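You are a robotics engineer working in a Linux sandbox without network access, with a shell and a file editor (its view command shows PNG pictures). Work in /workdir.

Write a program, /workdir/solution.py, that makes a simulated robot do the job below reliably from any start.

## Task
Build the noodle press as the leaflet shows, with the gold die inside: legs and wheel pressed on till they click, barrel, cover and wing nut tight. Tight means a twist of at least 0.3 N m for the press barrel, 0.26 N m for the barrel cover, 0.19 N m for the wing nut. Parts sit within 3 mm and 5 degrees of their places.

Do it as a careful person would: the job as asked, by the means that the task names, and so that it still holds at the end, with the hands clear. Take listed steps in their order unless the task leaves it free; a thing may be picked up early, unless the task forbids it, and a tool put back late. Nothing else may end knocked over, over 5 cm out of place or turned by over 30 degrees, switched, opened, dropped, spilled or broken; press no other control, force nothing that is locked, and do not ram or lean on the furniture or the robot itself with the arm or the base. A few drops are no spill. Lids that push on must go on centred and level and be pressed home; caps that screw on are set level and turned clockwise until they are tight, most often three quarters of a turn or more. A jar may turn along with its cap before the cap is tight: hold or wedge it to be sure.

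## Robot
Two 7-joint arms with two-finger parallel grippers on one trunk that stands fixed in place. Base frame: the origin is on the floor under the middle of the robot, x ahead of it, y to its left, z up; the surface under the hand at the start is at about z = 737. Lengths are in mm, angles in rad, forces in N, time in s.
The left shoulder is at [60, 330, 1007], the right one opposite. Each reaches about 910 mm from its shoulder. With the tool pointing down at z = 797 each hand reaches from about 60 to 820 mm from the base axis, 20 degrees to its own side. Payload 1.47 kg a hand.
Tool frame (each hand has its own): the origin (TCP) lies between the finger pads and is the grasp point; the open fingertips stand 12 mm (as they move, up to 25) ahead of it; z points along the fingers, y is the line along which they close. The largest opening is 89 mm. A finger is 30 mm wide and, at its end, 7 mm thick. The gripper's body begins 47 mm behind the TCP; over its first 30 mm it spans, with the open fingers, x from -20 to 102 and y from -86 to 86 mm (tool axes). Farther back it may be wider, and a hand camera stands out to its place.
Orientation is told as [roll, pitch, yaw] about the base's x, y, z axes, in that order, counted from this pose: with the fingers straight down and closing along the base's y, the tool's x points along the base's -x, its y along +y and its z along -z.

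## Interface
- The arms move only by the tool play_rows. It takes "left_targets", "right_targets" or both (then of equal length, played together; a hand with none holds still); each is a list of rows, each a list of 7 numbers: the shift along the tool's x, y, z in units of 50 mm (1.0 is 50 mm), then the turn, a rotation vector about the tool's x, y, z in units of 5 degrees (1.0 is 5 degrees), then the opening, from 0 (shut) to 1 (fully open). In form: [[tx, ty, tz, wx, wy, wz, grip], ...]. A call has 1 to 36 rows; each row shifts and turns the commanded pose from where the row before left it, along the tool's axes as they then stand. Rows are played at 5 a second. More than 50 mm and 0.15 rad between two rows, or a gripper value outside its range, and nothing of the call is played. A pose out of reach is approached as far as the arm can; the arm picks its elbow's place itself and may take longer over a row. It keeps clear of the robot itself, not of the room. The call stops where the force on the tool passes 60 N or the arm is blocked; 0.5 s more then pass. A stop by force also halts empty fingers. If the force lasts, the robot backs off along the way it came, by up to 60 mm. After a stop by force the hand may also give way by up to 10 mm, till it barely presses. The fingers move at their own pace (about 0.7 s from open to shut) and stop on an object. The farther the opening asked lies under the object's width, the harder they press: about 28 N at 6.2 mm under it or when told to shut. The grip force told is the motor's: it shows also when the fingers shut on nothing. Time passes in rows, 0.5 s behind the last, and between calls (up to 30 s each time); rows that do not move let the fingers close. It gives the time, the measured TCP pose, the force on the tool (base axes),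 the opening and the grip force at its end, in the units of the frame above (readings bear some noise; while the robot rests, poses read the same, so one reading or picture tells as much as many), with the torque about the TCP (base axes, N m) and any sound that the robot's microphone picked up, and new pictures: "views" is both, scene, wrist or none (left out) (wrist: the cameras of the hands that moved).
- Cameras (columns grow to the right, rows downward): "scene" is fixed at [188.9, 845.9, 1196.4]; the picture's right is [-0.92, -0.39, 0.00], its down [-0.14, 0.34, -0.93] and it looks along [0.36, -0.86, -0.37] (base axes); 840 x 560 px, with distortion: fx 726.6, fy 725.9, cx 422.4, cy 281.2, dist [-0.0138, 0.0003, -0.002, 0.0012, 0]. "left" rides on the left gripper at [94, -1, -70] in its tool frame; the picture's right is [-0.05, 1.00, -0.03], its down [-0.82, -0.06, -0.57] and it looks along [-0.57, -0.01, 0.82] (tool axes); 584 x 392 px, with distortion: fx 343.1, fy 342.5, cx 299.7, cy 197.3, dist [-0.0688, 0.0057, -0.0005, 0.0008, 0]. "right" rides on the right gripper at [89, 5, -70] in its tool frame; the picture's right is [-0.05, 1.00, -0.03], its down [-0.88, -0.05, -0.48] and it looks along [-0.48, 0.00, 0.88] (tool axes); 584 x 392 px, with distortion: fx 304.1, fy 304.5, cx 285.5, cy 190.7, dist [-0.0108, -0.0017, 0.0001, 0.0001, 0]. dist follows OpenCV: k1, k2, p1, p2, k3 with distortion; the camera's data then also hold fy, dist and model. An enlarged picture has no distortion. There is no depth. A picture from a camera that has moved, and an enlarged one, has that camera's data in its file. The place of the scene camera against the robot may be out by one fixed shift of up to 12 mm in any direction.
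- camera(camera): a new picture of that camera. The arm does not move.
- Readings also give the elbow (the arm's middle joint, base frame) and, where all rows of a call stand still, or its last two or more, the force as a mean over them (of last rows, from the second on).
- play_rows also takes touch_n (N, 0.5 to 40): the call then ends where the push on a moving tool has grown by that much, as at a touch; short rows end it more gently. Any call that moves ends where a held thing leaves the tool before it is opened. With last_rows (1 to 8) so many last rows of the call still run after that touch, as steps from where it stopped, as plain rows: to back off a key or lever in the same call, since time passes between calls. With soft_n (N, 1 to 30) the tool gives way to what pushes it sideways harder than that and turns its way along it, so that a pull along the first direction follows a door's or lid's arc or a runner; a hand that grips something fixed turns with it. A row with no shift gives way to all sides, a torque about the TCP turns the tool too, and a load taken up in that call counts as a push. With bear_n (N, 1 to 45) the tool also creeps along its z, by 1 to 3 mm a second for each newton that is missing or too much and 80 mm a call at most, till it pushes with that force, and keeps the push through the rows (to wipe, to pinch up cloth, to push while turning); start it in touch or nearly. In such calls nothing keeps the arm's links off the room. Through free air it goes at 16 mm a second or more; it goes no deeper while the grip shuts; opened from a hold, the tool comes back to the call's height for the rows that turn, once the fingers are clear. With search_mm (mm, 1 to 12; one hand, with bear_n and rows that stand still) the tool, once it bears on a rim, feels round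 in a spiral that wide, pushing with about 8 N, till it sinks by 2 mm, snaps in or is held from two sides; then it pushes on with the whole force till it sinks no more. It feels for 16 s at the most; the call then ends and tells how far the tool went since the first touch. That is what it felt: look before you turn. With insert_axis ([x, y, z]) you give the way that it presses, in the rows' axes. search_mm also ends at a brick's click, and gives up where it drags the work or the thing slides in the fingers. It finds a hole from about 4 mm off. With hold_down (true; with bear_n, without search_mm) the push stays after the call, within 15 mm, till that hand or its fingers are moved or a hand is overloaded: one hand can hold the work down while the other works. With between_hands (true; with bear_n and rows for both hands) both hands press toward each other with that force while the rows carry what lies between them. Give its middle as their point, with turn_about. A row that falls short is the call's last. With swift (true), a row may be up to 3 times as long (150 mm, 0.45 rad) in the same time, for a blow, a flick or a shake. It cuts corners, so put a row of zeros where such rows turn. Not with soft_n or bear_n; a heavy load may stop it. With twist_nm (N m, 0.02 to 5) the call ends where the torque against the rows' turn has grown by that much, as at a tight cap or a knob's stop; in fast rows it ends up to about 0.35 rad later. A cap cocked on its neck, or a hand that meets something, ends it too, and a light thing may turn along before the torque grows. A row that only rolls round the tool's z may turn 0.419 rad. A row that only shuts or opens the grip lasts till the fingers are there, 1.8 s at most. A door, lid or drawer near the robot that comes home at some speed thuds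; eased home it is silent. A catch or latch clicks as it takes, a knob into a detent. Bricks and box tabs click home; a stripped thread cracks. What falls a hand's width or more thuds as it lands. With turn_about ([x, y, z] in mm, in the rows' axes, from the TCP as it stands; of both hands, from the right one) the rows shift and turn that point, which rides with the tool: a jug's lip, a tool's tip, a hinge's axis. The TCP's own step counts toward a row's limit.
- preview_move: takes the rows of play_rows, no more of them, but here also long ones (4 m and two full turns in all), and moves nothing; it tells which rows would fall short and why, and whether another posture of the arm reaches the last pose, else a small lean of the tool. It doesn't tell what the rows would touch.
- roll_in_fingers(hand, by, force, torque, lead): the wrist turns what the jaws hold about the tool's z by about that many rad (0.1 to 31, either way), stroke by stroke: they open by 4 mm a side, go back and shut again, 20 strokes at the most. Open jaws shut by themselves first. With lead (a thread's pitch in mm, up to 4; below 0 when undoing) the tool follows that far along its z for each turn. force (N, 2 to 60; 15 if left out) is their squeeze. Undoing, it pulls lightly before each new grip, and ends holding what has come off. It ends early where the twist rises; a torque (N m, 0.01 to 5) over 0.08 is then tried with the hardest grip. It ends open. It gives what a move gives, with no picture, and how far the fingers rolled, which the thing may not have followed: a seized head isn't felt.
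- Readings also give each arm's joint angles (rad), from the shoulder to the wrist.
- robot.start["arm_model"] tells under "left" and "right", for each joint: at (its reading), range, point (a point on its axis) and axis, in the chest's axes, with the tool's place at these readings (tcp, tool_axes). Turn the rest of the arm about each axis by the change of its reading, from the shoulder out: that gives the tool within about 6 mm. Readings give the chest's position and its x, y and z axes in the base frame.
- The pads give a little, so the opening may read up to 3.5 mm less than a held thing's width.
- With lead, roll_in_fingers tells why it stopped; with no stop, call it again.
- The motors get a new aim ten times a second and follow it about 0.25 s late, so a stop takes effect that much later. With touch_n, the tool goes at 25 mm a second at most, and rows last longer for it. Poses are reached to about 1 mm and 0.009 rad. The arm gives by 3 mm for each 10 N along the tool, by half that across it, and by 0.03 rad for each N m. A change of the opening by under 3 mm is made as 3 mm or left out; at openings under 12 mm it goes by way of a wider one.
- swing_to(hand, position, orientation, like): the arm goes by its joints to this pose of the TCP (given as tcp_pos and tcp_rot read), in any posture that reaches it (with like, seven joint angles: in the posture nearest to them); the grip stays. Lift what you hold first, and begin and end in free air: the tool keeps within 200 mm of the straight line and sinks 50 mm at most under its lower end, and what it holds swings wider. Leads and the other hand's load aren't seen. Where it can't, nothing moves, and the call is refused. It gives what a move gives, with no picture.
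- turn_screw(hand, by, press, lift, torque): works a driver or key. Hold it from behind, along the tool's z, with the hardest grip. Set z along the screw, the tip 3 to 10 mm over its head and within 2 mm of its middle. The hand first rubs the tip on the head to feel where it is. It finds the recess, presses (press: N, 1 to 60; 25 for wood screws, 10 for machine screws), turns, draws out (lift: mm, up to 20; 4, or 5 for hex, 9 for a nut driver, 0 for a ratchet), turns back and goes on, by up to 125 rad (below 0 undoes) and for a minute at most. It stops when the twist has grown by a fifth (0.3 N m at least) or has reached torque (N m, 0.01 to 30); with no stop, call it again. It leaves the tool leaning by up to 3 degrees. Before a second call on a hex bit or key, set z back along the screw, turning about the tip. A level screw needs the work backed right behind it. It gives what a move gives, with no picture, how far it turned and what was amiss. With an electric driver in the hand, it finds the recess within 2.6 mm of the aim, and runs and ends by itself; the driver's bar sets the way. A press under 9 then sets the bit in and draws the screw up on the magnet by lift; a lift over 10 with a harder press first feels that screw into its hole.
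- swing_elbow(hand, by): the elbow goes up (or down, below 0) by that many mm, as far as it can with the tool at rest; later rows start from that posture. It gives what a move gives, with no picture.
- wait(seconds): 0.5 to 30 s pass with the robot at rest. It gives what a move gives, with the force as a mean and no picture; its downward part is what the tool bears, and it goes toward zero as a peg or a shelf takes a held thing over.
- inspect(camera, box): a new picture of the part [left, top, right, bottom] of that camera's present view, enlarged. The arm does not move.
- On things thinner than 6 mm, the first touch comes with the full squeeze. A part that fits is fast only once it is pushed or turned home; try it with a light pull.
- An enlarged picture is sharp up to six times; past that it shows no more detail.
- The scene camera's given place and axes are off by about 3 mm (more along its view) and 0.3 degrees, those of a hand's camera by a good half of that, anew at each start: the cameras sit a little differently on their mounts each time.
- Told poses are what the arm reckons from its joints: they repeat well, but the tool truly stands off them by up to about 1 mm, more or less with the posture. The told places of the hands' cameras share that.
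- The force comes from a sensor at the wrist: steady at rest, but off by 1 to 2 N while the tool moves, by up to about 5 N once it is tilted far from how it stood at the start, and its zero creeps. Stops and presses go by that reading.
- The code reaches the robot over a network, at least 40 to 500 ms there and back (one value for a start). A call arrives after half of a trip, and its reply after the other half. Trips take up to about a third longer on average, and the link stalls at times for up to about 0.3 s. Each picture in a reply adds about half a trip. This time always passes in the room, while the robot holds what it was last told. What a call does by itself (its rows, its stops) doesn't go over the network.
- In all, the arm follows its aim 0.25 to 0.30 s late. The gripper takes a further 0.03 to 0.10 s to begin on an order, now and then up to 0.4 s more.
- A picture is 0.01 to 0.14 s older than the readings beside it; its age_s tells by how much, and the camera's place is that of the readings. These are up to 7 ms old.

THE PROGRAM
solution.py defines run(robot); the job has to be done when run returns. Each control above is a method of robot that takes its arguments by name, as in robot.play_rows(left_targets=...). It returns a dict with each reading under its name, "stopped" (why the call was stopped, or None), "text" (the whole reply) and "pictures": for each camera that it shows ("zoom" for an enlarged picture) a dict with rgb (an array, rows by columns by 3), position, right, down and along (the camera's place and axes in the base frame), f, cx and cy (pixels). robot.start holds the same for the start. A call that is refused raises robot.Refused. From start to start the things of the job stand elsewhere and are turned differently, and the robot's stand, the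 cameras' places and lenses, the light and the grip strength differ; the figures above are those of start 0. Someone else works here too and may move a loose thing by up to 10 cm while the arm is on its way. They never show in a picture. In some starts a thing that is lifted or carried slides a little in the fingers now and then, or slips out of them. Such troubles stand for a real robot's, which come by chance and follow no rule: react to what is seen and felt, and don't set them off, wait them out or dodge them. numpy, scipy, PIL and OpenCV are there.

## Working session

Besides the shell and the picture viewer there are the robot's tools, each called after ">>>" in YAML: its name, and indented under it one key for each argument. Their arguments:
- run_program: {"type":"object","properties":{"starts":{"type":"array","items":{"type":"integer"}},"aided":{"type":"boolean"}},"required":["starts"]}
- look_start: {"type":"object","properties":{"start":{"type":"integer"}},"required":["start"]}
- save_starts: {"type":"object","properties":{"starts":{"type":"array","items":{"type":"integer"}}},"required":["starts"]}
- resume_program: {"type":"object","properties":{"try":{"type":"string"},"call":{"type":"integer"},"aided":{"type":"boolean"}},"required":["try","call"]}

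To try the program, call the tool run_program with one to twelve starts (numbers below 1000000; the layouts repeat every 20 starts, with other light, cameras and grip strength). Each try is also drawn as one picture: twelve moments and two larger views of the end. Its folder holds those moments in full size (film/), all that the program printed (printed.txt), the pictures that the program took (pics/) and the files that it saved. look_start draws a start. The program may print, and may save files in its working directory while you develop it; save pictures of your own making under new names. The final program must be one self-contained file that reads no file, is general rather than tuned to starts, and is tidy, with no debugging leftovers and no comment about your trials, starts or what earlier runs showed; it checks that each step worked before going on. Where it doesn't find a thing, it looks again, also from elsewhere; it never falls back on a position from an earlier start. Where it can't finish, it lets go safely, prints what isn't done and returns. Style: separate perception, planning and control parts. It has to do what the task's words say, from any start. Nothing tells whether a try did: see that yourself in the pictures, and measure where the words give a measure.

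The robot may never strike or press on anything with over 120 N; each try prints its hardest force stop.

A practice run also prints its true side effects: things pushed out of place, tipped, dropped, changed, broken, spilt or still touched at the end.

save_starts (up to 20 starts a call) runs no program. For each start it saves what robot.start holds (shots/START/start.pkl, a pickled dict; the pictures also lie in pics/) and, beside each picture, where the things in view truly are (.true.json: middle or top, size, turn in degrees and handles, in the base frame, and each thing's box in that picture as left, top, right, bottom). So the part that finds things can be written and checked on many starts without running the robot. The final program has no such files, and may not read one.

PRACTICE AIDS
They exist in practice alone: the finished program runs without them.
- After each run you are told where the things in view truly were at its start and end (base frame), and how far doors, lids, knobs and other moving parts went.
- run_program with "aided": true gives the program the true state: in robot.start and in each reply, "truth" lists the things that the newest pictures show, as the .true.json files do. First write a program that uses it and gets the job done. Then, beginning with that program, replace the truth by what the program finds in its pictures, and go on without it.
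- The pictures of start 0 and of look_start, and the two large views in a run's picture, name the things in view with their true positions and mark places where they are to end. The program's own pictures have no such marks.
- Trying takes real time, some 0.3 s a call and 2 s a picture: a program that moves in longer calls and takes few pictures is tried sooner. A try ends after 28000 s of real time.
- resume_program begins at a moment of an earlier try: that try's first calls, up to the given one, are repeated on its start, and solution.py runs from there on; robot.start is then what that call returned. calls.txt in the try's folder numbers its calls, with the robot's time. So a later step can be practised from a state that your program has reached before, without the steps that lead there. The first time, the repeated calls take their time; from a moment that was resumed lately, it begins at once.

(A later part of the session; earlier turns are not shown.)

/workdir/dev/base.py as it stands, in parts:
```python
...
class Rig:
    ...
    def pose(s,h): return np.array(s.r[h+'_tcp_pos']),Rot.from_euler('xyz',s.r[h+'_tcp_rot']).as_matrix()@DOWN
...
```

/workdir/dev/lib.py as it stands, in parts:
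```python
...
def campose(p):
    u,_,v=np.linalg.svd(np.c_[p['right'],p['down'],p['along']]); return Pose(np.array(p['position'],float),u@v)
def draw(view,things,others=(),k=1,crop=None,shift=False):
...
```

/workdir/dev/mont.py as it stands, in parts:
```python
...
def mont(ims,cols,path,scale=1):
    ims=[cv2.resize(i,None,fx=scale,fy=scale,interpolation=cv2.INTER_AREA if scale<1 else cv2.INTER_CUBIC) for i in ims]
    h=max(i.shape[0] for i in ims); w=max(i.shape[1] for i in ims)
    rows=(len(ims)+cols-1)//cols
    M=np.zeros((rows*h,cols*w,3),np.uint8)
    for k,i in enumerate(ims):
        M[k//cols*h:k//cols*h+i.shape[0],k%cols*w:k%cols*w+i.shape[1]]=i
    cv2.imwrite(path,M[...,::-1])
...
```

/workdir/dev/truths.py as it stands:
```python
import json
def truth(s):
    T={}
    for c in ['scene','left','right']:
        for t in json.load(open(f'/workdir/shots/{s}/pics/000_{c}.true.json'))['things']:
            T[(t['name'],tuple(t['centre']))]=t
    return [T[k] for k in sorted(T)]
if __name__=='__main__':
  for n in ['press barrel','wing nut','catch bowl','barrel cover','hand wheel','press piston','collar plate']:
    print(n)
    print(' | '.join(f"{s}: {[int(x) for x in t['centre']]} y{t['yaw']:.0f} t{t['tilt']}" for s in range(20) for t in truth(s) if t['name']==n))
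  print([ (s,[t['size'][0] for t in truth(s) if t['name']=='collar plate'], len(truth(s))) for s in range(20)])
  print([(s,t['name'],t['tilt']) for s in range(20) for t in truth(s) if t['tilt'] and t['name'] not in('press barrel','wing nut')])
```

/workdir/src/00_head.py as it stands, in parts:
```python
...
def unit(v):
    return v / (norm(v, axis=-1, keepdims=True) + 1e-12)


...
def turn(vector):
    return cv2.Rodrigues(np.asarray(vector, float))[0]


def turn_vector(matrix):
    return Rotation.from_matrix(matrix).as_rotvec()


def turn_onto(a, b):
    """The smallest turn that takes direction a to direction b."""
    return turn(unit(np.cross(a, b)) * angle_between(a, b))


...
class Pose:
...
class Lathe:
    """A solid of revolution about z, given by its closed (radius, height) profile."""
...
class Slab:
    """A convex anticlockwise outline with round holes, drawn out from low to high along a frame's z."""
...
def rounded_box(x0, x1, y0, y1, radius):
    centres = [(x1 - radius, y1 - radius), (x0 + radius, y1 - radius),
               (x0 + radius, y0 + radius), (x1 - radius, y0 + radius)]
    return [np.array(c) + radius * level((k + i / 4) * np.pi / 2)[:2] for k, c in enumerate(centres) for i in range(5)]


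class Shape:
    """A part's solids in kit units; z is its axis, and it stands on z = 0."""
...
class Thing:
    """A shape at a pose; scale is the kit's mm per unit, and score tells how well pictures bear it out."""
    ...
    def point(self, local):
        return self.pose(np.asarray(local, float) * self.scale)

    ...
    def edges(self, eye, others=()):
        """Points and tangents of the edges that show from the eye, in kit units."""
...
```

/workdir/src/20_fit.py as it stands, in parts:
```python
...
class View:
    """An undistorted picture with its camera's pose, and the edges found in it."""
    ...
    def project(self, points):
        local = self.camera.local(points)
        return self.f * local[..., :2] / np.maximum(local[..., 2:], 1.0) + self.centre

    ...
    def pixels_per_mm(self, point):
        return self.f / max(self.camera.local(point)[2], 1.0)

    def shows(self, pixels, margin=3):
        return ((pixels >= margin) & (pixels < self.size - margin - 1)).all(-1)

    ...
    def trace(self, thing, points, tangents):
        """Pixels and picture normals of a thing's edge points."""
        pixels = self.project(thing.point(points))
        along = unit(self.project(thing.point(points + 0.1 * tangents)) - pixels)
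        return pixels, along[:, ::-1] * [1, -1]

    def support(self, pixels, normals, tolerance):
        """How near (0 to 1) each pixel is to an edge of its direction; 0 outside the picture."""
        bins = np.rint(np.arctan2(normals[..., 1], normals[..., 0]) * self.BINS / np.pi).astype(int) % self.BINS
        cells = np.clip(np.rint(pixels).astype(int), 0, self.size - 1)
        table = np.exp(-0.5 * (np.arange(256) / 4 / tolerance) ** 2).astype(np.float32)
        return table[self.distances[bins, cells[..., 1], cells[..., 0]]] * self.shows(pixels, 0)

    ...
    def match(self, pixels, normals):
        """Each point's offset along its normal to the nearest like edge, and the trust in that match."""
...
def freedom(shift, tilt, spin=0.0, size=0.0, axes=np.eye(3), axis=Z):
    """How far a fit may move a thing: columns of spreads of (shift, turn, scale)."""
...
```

View /workdir/pics/m.png

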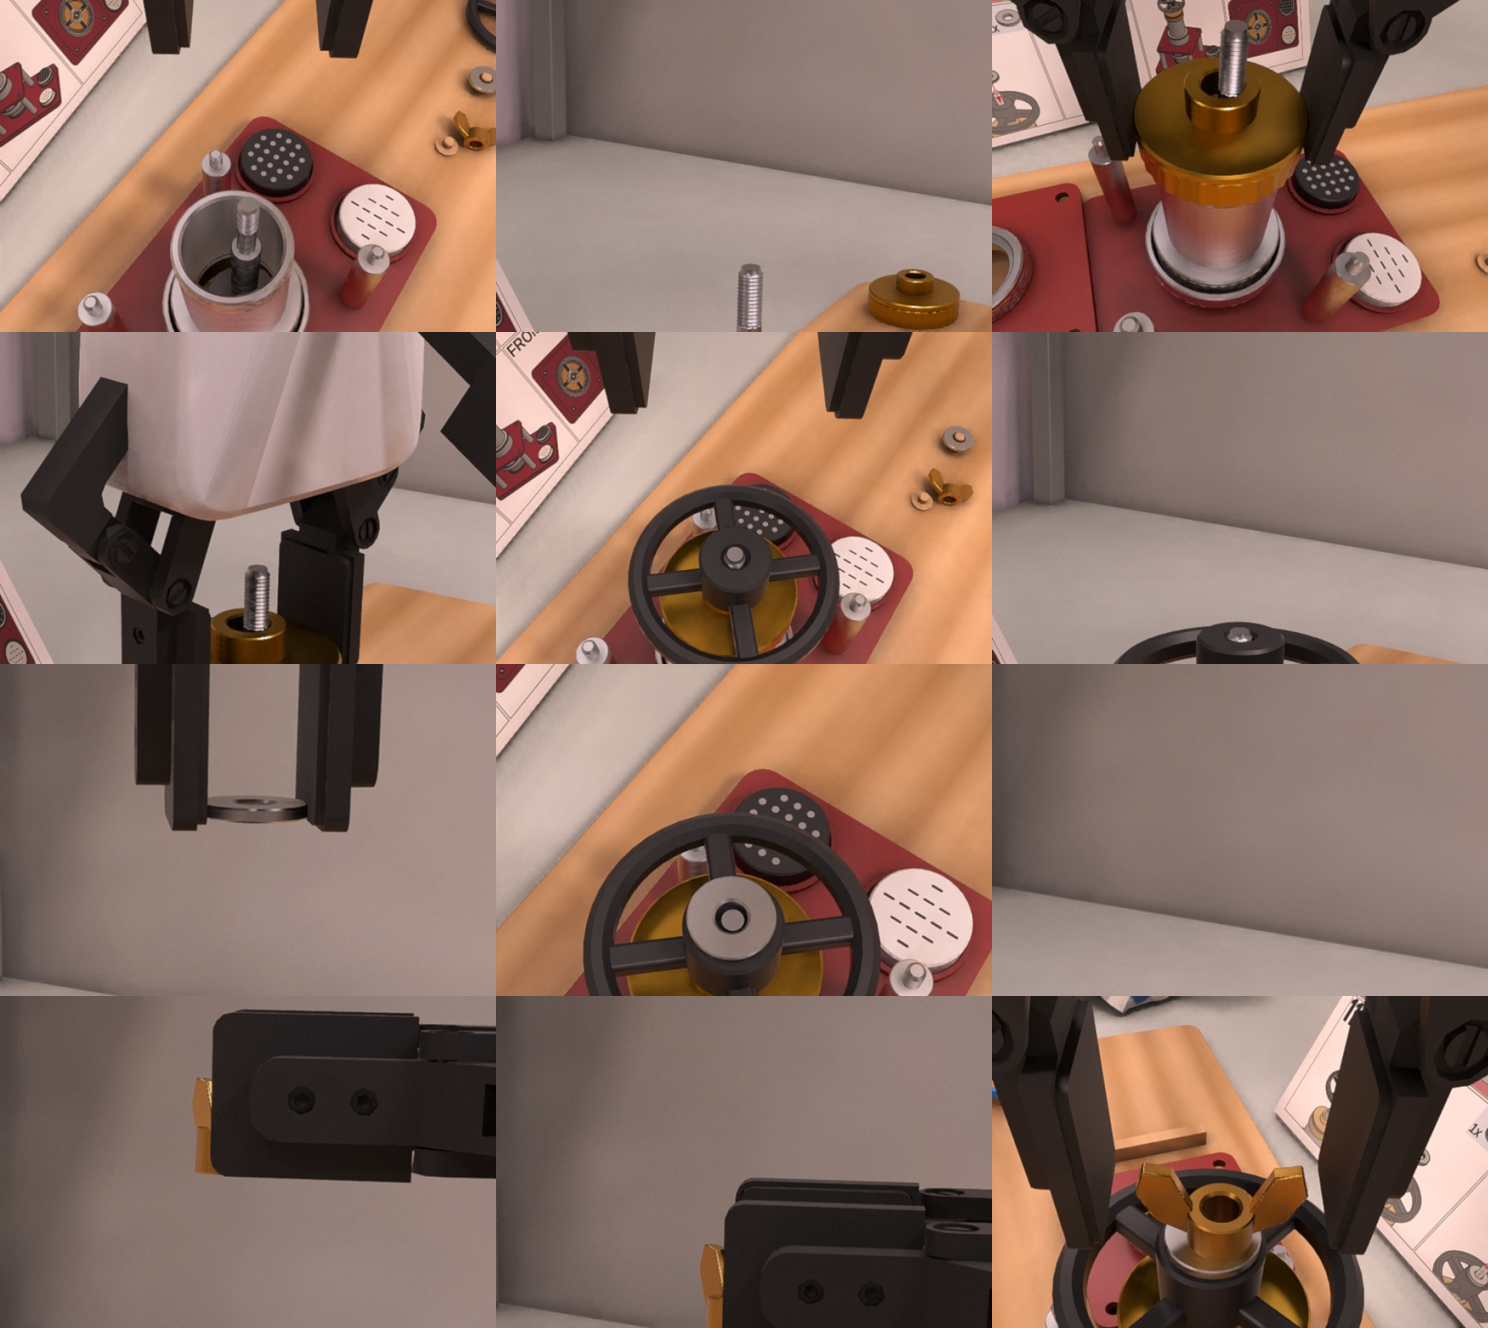

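```bash
cd /workdir; cat > src/10_kit.py <<'E'
CORNERS = [(40, 40), (40, -40), (-40, 40), (-40, -40)]
POCKETS = [(80, 30), (80, -30)]
BASE = Shape("base", [Slab(rounded_box(-64, 109, -58.5, 58.5, 10), -11, 0, [(*c, 5.1) for c in CORNERS])], 3)
DIE = Shape("die", [Lathe([(0,0),(19,0),(19,9.4),(18.4,10),(0,10)])], 1.5)
RING = Shape("ring", [Lathe([(19.5,0),(23.7,0),(23.7,6),(19.5,6)])], 1.5)
BOWL = Shape("bowl", [Lathe([(0,0),(22,0),(22,5),(31.5,21),(31.5,29.5),(29,29.5),(29,21),(19,3),(0,3)])], 2)
LEG = Shape("leg", [Lathe([(0,0),(4.5,0),(4.5,9),(6.6,9),(6.6,58),(3,58),(3,66),(2,67),(0,67)])], 1)
PLATE = Shape("plate", [Slab(rounded_box(-50, 50, -50, 50, 8), 0, 7, [(*c, 3.7) for c in CORNERS]+[(0,0,16)]),Lathe([(16,7),(24,7),(24,17),(19.5,17),(19.5,14),(16,14)])], 2.5)
BARREL = Shape("barrel", [Lathe([(24.6,0),(27.5,0),(27.5,17),(21,20),(21,73),(18,73),(18,17),(24.6,15)])], 2)
PISTON = Shape("piston", [Lathe([(0,0),(17,0),(17,10),(5,10),(5,80),(3.2,80),(3.2,108),(0,108)])], 1.2)
COVER = Shape("cover", [Lathe([(21.6,0),(24.5,0),(24.5,13),(10,13),(10,21.5),(5.7,21.5),(5.7,10),(21.6,10)])], 1.5)
WHEEL = Shape("wheel", [Lathe([(29,0),(35,0),(35,8),(29,8)]),Lathe([(4,0),(11.5,0),(11.5,18),(4,18)])], 2)
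WASHER = Shape("washer", [Lathe([(4,0),(10,0),(10,2.6),(4,2.6)])], 0.8)


E
cat >> dev/lib.py <<'E'
def logviews(run,tag,cal=None):
    L=pickle.load(open(f'/workdir/runs/{run}/log.pkl','rb')); cal=cal or pickle.load(open('/workdir/dev/cal7.pkl','rb'))
    return [View(p,campose(p)@Pose(cal[h][:3],turn(cal[h][3:]))) for t,h,p,_ in L if t==tag]
def section(v,t,r,h0,h1,res):
    ex=unit(np.cross(t.middle-v.camera.p,t.pose.axis)); xs=np.arange(-r,r,res); hs=np.arange(h1,h0,-res)
    P=t.pose.p+t.scale*(xs[None,:,None]*ex+hs[:,None,None]*t.pose.axis); u=v.project(P).astype(np.float32)
    im=cv2.remap(v.rgb,u[...,0],u[...,1],cv2.INTER_CUBIC); im=(255*(im/255.)**.75).astype(np.uint8)
    for s in t.shape.solids:
        if isinstance(s,Lathe):
            for a,b in s.profile:
                for sg in(-1,1): cv2.circle(im,(int((sg*a+r)/res+.5),int((h1-b)/res+.5)),1,(0,255,0),-1)
    return im
def xray(t,V,r0,r1,h0,h1,res=.15):
    rs=np.arange(r0,r1,res); hs=np.arange(h1,h0,-res); a=np.linspace(0,2*np.pi,72,endpoint=False); M=0
    for v in V:
        P,T=t.edges(v.camera.p); u,n=v.trace(t,P,T)
        tt=fit(t,[v],freedom([1,1,.01],0,axes=turn_onto(Z,unit(t.middle-v.camera.p))),reach=1.5,slack=.01)
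        Rr,H,A=np.meshgrid(rs,hs,a); P=np.c_[(Rr*np.cos(A)).ravel(),(Rr*np.sin(A)).ravel(),H.ravel()]; T=np.c_[-np.sin(A).ravel(),np.cos(A).ravel(),0*H.ravel()]
        u,n=v.trace(tt,P,T); M=M+v.support(u,n,.9).reshape(Rr.shape).mean(2)/len(V)
    M=ndimage.gaussian_filter(M,.7); pk=np.argwhere((M==ndimage.maximum_filter(M,(7,5)))&(M>.27)); pk=sorted(pk.tolist(),key=lambda q:-M[q[0],q[1]])[:12]
    return ' '.join('(%.1f,%.1f):%.2f'%(rs[j],hs[i],M[i,j]) for i,j in pk)
E
cat > dev/a.py <<'E'
from lib import *
T={}
for t in truth(2): T.setdefault(t['name'],[]).append(t)
ims=[]; out={}
for n,S in [('white noodle die',DIE),('gold noodle die',DIE),('sealing ring',RING),('catch bowl',BOWL),('press leg',LEG),('collar plate',PLATE),('press barrel',BARREL),('press piston',PISTON),('barrel cover',COVER),('hand wheel',WHEEL),('washer',WASHER)]:
    V=logviews('007_start2',n); best=None
    for t in T[n]:
        g=Thing(S,Pose(np.array(t['centre'])-Z*S.height*1.177/2,turn(Z*t['yaw']*DEG)),1.177)
        if n=='press leg' and norm(V[1].project(g.middle)-V[1].size/2)>80: continue
        f=fit(g,V,freedom([2,2,.5],0),reach=3)
    print(n,f.middle,round(f.score,2),len(V)); print('   ',xray(f,V,1.5,min(S.radius+2,37),-2,S.height+3,.15 if S.height<40 else .2))
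    v=max(V,key=lambda v:unit(f.middle-v.camera.p)[2]+v.shows(v.project(f.point([[0,0,0],[0,0,S.height]])),30).all())
    R=min(S.radius,37)*1.12; H=max(R,S.height*.62); ims.append(section(v,f,H,S.height/2-H,S.height/2+H,H/200))
mont(ims,4,'pics/m.png')
E
time python3 dev/a.py
```

```text
white noodle die [ 372.96 -187.97  773.81] 0.85 4
    (19.2,9.2):0.67 (18.4,10.1):0.61 (19.0,0.4):0.38
gold noodle die [ 368.63 -249.27  773.28] 0.91 4
    (19.0,9.2):0.74 (18.4,10.1):0.69 (19.0,0.5):0.38 (20.8,5.2):0.30
sealing ring [495.52 279.66 769.73] 0.85 4
    (18.0,2.5):0.80 (23.7,6.0):0.79 (19.5,5.7):0.78 (20.4,6.6):0.76 (18.7,4.0):0.52 (19.2,3.1):0.49 (19.6,1.0):0.47 (23.7,0.6):0.47 (20.2,-1.4):0.41 (18.6,-0.2):0.37 (25.2,-1.2):0.31 (20.7,0.9):0.31
catch bowl [658.25 296.1  775.74] 0.74 4
    (31.5,29.5):0.77 (30.9,30.3):0.72 (28.9,29.7):0.71 (19.0,5.5):0.54 (28.8,20.4):0.46 (31.6,21.0):0.39 (30.6,18.7):0.39 (27.6,22.2):0.32 (31.9,25.9):0.28
press leg [376.36 215.49 798.16] 0.85 4
    (6.5,58.4):0.60 (2.9,65.6):0.54 (1.9,66.8):0.53 (6.7,9.0):0.41 (2.9,58.4):0.36 (4.3,-0.0):0.32
collar plate [569.2  143.79 776.31] 0.48 4
    (16.6,15.2):0.82 (19.6,18.4):0.75 (20.4,19.3):0.75 (23.7,19.1):0.74 (19.6,16.3):0.66 (16.6,6.8):0.56 (24.6,15.1):0.53 (16.5,2.5):0.53 (24.4,9.4):0.48 (21.6,10.6):0.47 (24.4,8.0):0.47 (23.2,10.4):0.42
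press barrel [ 550.07 -251.86  801.41] 0.61 4
    (21.1,73.0):0.66 (17.7,72.8):0.64 (18.7,73.8):0.63 (21.5,70.4):0.48 (19.9,71.0):0.47 (20.5,75.2):0.45 (20.5,70.6):0.45 (20.5,69.6):0.42 (17.5,74.6):0.42 (26.7,20.6):0.42 (21.3,65.0):0.41 (27.3,19.6):0.40
press piston [ 552.65 -316.35  824.51] 0.65 4
    (17.1,10.0):0.77 (2.5,107.2):0.63 (4.9,73.8):0.57 (4.9,10.8):0.47 (5.3,21.4):0.45 (5.1,14.4):0.44 (3.3,105.8):0.44 (5.1,17.6):0.43 (5.3,16.4):0.43 (5.3,18.8):0.43 (17.3,0.4):0.42 (5.3,23.8):0.40
barrel cover [ 562.22 -417.2   771.91] 0.78 4
    (24.6,13.0):0.76 (6.1,22.1):0.73 (24.0,13.7):0.71 (9.7,22.1):0.69 (9.7,21.5):0.68 (5.7,21.4):0.67 (9.9,13.7):0.40 (5.1,15.2):0.31 (24.4,1.0):0.28 (5.4,13.1):0.27
hand wheel [ 451.6  -369.6   767.25] 0.58 4
    (34.9,8.1):0.86 (3.7,18.3):0.85 (30.4,10.2):0.81 (4.8,19.7):0.77 (33.0,10.4):0.77 (11.7,18.5):0.76 (10.9,19.5):0.76 (28.3,8.1):0.74 (34.9,3.8):0.48 (35.7,2.7):0.45 (28.0,4.8):0.44 (36.0,6.3):0.44
washer [ 454.6  -291.59  767.85] 0.87 4
    (9.7,3.0):0.57 (2.5,4.7):0.55 (3.1,3.9):0.53 (4.2,3.0):0.51 (3.7,2.4):0.43 (10.0,0.8):0.38
real	0m28.071s
user	0m34.808s
sys	0m4.781s
```

View /workdir/pics/m.png

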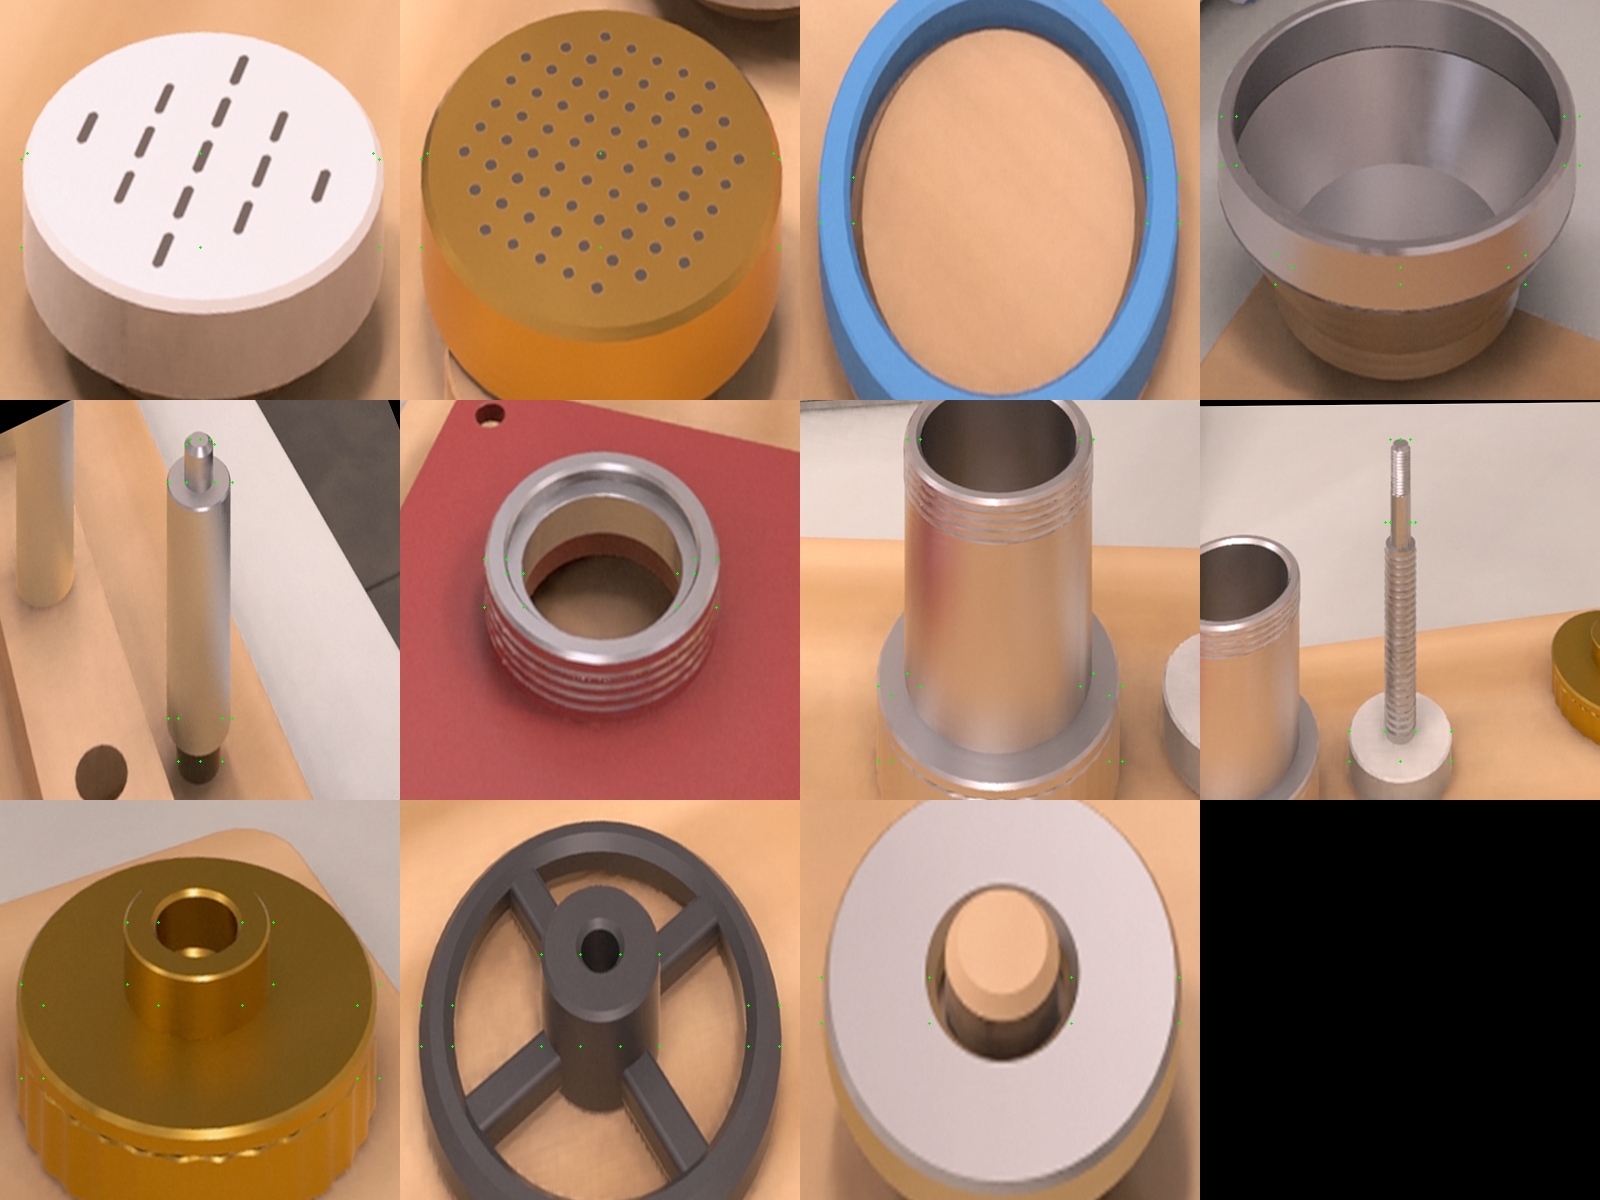

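```bash
cd /workdir; cat > dev/cad.py <<'E'
from lib import *
FLAT=Pose(R=np.c_[X,Z,-Y])
def tune(make,p,sets,steps=(.6,.3,.15,.1),spread=None,fixed=()):
    p=dict(p); spread=freedom([1,1,.4],0,.03) if spread is None else spread
    for st in steps:
        S=make(p); obs=[]
        for pose,V in sets:
            f=fit(Thing(S,pose,1.177),V,spread,reach=3,slack=.25)
            for v in V: obs.append((v,fit(f,[v],freedom([1,1,.01],0,axes=turn_onto(Z,unit(f.middle-v.camera.p))),reach=1,slack=.01)))
        def sc(p):
            S=make(p); a=[]
            for v,t in obs:
                t=replace(t,shape=S); u,n=v.trace(t,*t.edges(v.camera.p,v.fingers)); k=v.shows(u); o,w=v.match(u[k],n[k]); a.append(w*np.exp(-.5*(o/max(.8,st*v.pixels_per_mm(t.middle)))**2))
            return np.concatenate(a).mean()
        b=sc(p)
        for k in p:
            if k in fixed: continue
            for d in(st,-st):
                while True:
                    q=dict(p); q[k]=round(p[k]+d,2); s=sc(q)
                    if s<=b+3e-4: break
                    p,b=q,s
    print(S.name,round(b,2),p,f.pose.p,turn_vector(f.pose.R)/DEG); return [draw(v,[replace(t,shape=make(p))],k=2,crop=400) for v,t in obs]
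def P(x,y,z,yaw=0): return Pose(np.array([x,y,z],float),turn(Z*yaw*DEG))
if __name__=='__main__':
  ims=[]
  mk=lambda p:Shape('base',[Slab(rounded_box(p['x0'],p['x1'],-p['y'],p['y'],p['c']),p['lo'],0,[(*c,p['hole']) for c in CORNERS]),Lathe([(p['a'],0),(p['b'],0),(p['b'],p['h']),(p['a2'],p['h'])])]+[Lathe([(p['pa'],0),(p['pb'],0),(p['pb'],p['ph']),(p['pa2'],p['ph'])],(p['px'],s*p['py'])) for s in(1,-1)],3)
  ims+=tune(mk,dict(x0=-64,x1=108,y=58.5,c=10,lo=-11,hole=5.1,a=22.6,a2=23.3,b=25.3,h=3,pa=18.5,pa2=20.3,pb=22.3,ph=3,px=80,py=30),[(P(520.9,-51,772,-93.95),logviews('007_start2','base')[::3])])[:1]
  mk=lambda p:Shape("plate", [Slab(rounded_box(-p['w'],p['w'],-p['w'],p['w'],p['c']), p['lo'], p['t'], [(*c, p['hole']) for c in CORNERS]+[(0,0,16.6)]),Lathe([(16.6,p['t']),(p['r'],p['t']),(p['r'],16.2),(p['r2'],17),(20.4,17),(19.6,16.2),(19.6,p['l']),(16.6,p['l'])])], 2.5)
  ims+=tune(mk,dict(w=50,c=8,lo=0,t=7.5,hole=3.7,r=24.3,r2=23.7,l=13.3),[(P(568.3,144,770,-3),logviews('007_start2','collar plate')),(P(521.3,-51.5,831,-4),logviews('009_start2','collar plate')[2:])])[-2:]
  def mk(p):
    w=[(p['x%d'%i],p['z%d'%i]) for i in range(6)]
    return Shape('nut',[Lathe([(p['i'],0),(p['r']-.7,0),(p['r'],.7),(p['r'],p['h']),(p['i'],p['h'])])]+[Slab(w,-p['t'],p['t'],frame=Pose(R=turn(Z*a))@FLAT) for a in(0,np.pi)],.8)
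  R=turn(Z*15*DEG)@turn(X*np.pi/2)
  ims+=tune(mk,dict(i=4,r=6.6,h=8.5,t=1.5,x0=6,z0=2.5,x1=11.5,z1=6,x2=15.5,z2=13,x3=14.5,z3=17.5,x4=10.5,z4=16.5,x5=5.5,z5=8.5),[(Pose(np.array([447,-245,766.5])-R[:,2]*10.3,R),logviews('007_start2','wing nut'))],spread=freedom(1,.05,.05))[:3]
  mk=lambda p:Shape("wheel", [Lathe([(30.4,p['lo']),(33,p['lo']),(34.9,p['lo']+2.2),(34.9,p['hi']-2.2),(33,p['hi']),(30.4,p['hi']),(28.3,p['hi']-2.2),(28.3,p['lo']+2.2)]),Lathe([(3.7,0),(11.6,0),(11.6,17.3),(10.9,18.2),(4.8,18.2),(3.7,17)])]+[Slab(rounded_box(11.6,28.3,-p['w'],p['w'],0)[::5],p['a'],p['b'],frame=Pose(R=turn(Z*k*np.pi/2))) for k in range(4)], 2)
  ims+=tune(mk,dict(lo=0,hi=9,w=3,a=1.5,b=6.5),[(P(451.5,-369.7,759,94),logviews('007_start2','hand wheel'))])[:1]
  mk=lambda p:Shape("bowl", [Lathe([(0,0),(p['f'],0),(p['f'],p['fh']),(p['k'],p['kh']),(31.5,p['kh']),(31.5,28.8),(30.8,29.5),(p['t'],29.5),(28.9,28.9),(28.9,p['ih']),(p['b'],p['bh']),(0,p['bh'])])], 2)
  ims+=tune(mk,dict(f=22,fh=5,k=31,kh=20,t=29.5,ih=19.6,b=19,bh=4.7),[(P(658.2,296,759),logviews('007_start2','catch bowl')),(P(521,-51,772),logviews('008_start2','catch bowl')[2:]),(P(521,-51,789.5),logviews('008_start2','catch bowl')[:2])])[-1:]
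  mk=lambda p:Shape("barrel", [Lathe([(25,0),(p['r'],0),(p['r'],p['h']),(p['r2'],p['h2']),(p['t'],p['h2']),(p['t'],p['H']-.7),(p['t']-.7,p['H']),(18.6,p['H']),(17.7,p['H']-.9),(17.7,17),(25,17)])], 2)
  ims+=tune(mk,dict(r=27.4,h=18.8,r2=26.7,h2=19.8,t=21.1,H=73),[(P(550.5,-252,759),logviews('007_start2','press barrel')),(P(521.5,-51.5,869),logviews('009_start2','press barrel')[:2])])[-1:]
  mk=lambda p:Shape("piston", [Lathe([(0,0),(17,0),(17,p['h']-.6),(16.4,p['h']),(p['r'],p['h']),(p['r'],p['s']),(p['q'],p['s']),(p['q'],p['H']-1),(p['e'],p['H']),(0,p['H'])])], 1.2)
  ims+=tune(mk,dict(h=11.5,r=5,s=75.5,q=3.3,e=2.4,H=108),[(P(552.7,-316.4,759),logviews('007_start2','press piston'))],spread=freedom([1,1,.01],0))[:1]
  mk=lambda p:Shape("leg", [Lathe([(0,0),(p['a']-1,0),(p['a'],1),(p['a'],p['b']),(p['r'],p['b']),(p['r'],p['s']),(p['q'],p['s']),(p['q'],65.7),(1.9,66.9),(0,66.9)])], 1)
  V=logviews('008_start2','press leg')
  ims+=tune(mk,dict(a=4.4,b=9,r=6.55,s=58.4,q=2.95),[(P(376.3,215.5,759),logviews('007_start2','press leg')),(P(563.5,-102,779.7),V[:2]),(P(564.5,-102,761.6),V[2:4])])[5:6]
  mk=lambda p:Shape("cover", [Lathe([(21.6,0),(p['r'],0),(p['r'],p['h']-.7),(p['r']-.6,p['h']),(p['b'],p['h']),(p['b'],p['H']-.6),(p['b']-.6,p['H']),(6.1,p['H']),(5.6,p['H']-.6),(5.6,10),(21.6,10)])], 1.5)
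  ims+=tune(mk,dict(r=24.6,h=13.4,b=9.9,H=21.7),[(P(562.2,-417.2,759),logviews('007_start2','barrel cover'))])[:1]
  mont(ims,4,'pics/m.png')
E
time python3 dev/cad.py
```

```text
base 0.82 {'x0': -64.3, 'x1': 106.1, 'y': 58.5, 'c': 10, 'lo': -10.25, 'hole': 5.1, 'a': 22.45, 'a2': 23.0, 'b': 24.55, 'h': 3.75, 'pa': 18.7, 'pa2': 20.0, 'pb': 22.75, 'ph': 2.85, 'px': 79.85, 'py': 30} [521.04 -51.44 771.21] [ -0.    -0.   -93.97]
plate 0.69 {'w': 50, 'c': 8.3, 'lo': 2.85, 't': 7.5, 'hole': 3.7, 'r': 24.1, 'r2': 24.15, 'l': 16.45} [520.97 -50.54 827.45] [ 0.    0.   -3.76]
nut 0.61 {'i': 4.15, 'r': 6.7, 'h': 8.6, 't': 1.65, 'x0': 6.6, 'z0': 2.8, 'x1': 12.25, 'z1': 6, 'x2': 15.5, 'z2': 12.7, 'x3': 13.95, 'z3': 17.5, 'x4': 9.3, 'z4': 16.8, 'x5': 5.5, 'z5': 8.35} [ 444.47 -234.22  766.61] [88.62 11.29 11.73]
wheel 0.78 {'lo': 0.45, 'hi': 9, 'w': 2.85, 'a': 1.95, 'b': 7.1} [ 451.26 -369.57  758.69] [ 0.    0.   94.57]
bowl 0.73 {'f': 21.4, 'fh': 4.2, 'k': 31.3, 'kh': 19.9, 't': 29.2, 'ih': 19.45, 'b': 19.1, 'bh': 4.6} [521.9  -50.15 789.63] [ 0.    0.   -0.02]
barrel 0.7 {'r': 27.4, 'h': 18.85, 'r2': 26.95, 'h2': 19.95, 't': 21.25, 'H': 73} [521.44 -52.65 869.02] [ 0.    0.   -0.02]
piston 0.66 {'h': 11.65, 'r': 5.3, 's': 74.9, 'q': 3.3, 'e': 2.55, 'H': 107.85} [ 552.92 -316.47  759.  ] [0. 0. 0.]
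leg 0.72 {'a': 4.55, 'b': 8.9, 'r': 6.55, 's': 58.5, 'q': 2.95} [ 564.99 -101.66  762.79] [ 0.    0.   -0.02]
cover 0.65 {'r': 24.6, 'h': 13.4, 'b': 10.05, 'H': 21.85} [ 562.69 -417.18  758.76] [ 0.    0.   -2.21]
real	0m20.313s
user	0m19.762s
sys	0m0.280s
```

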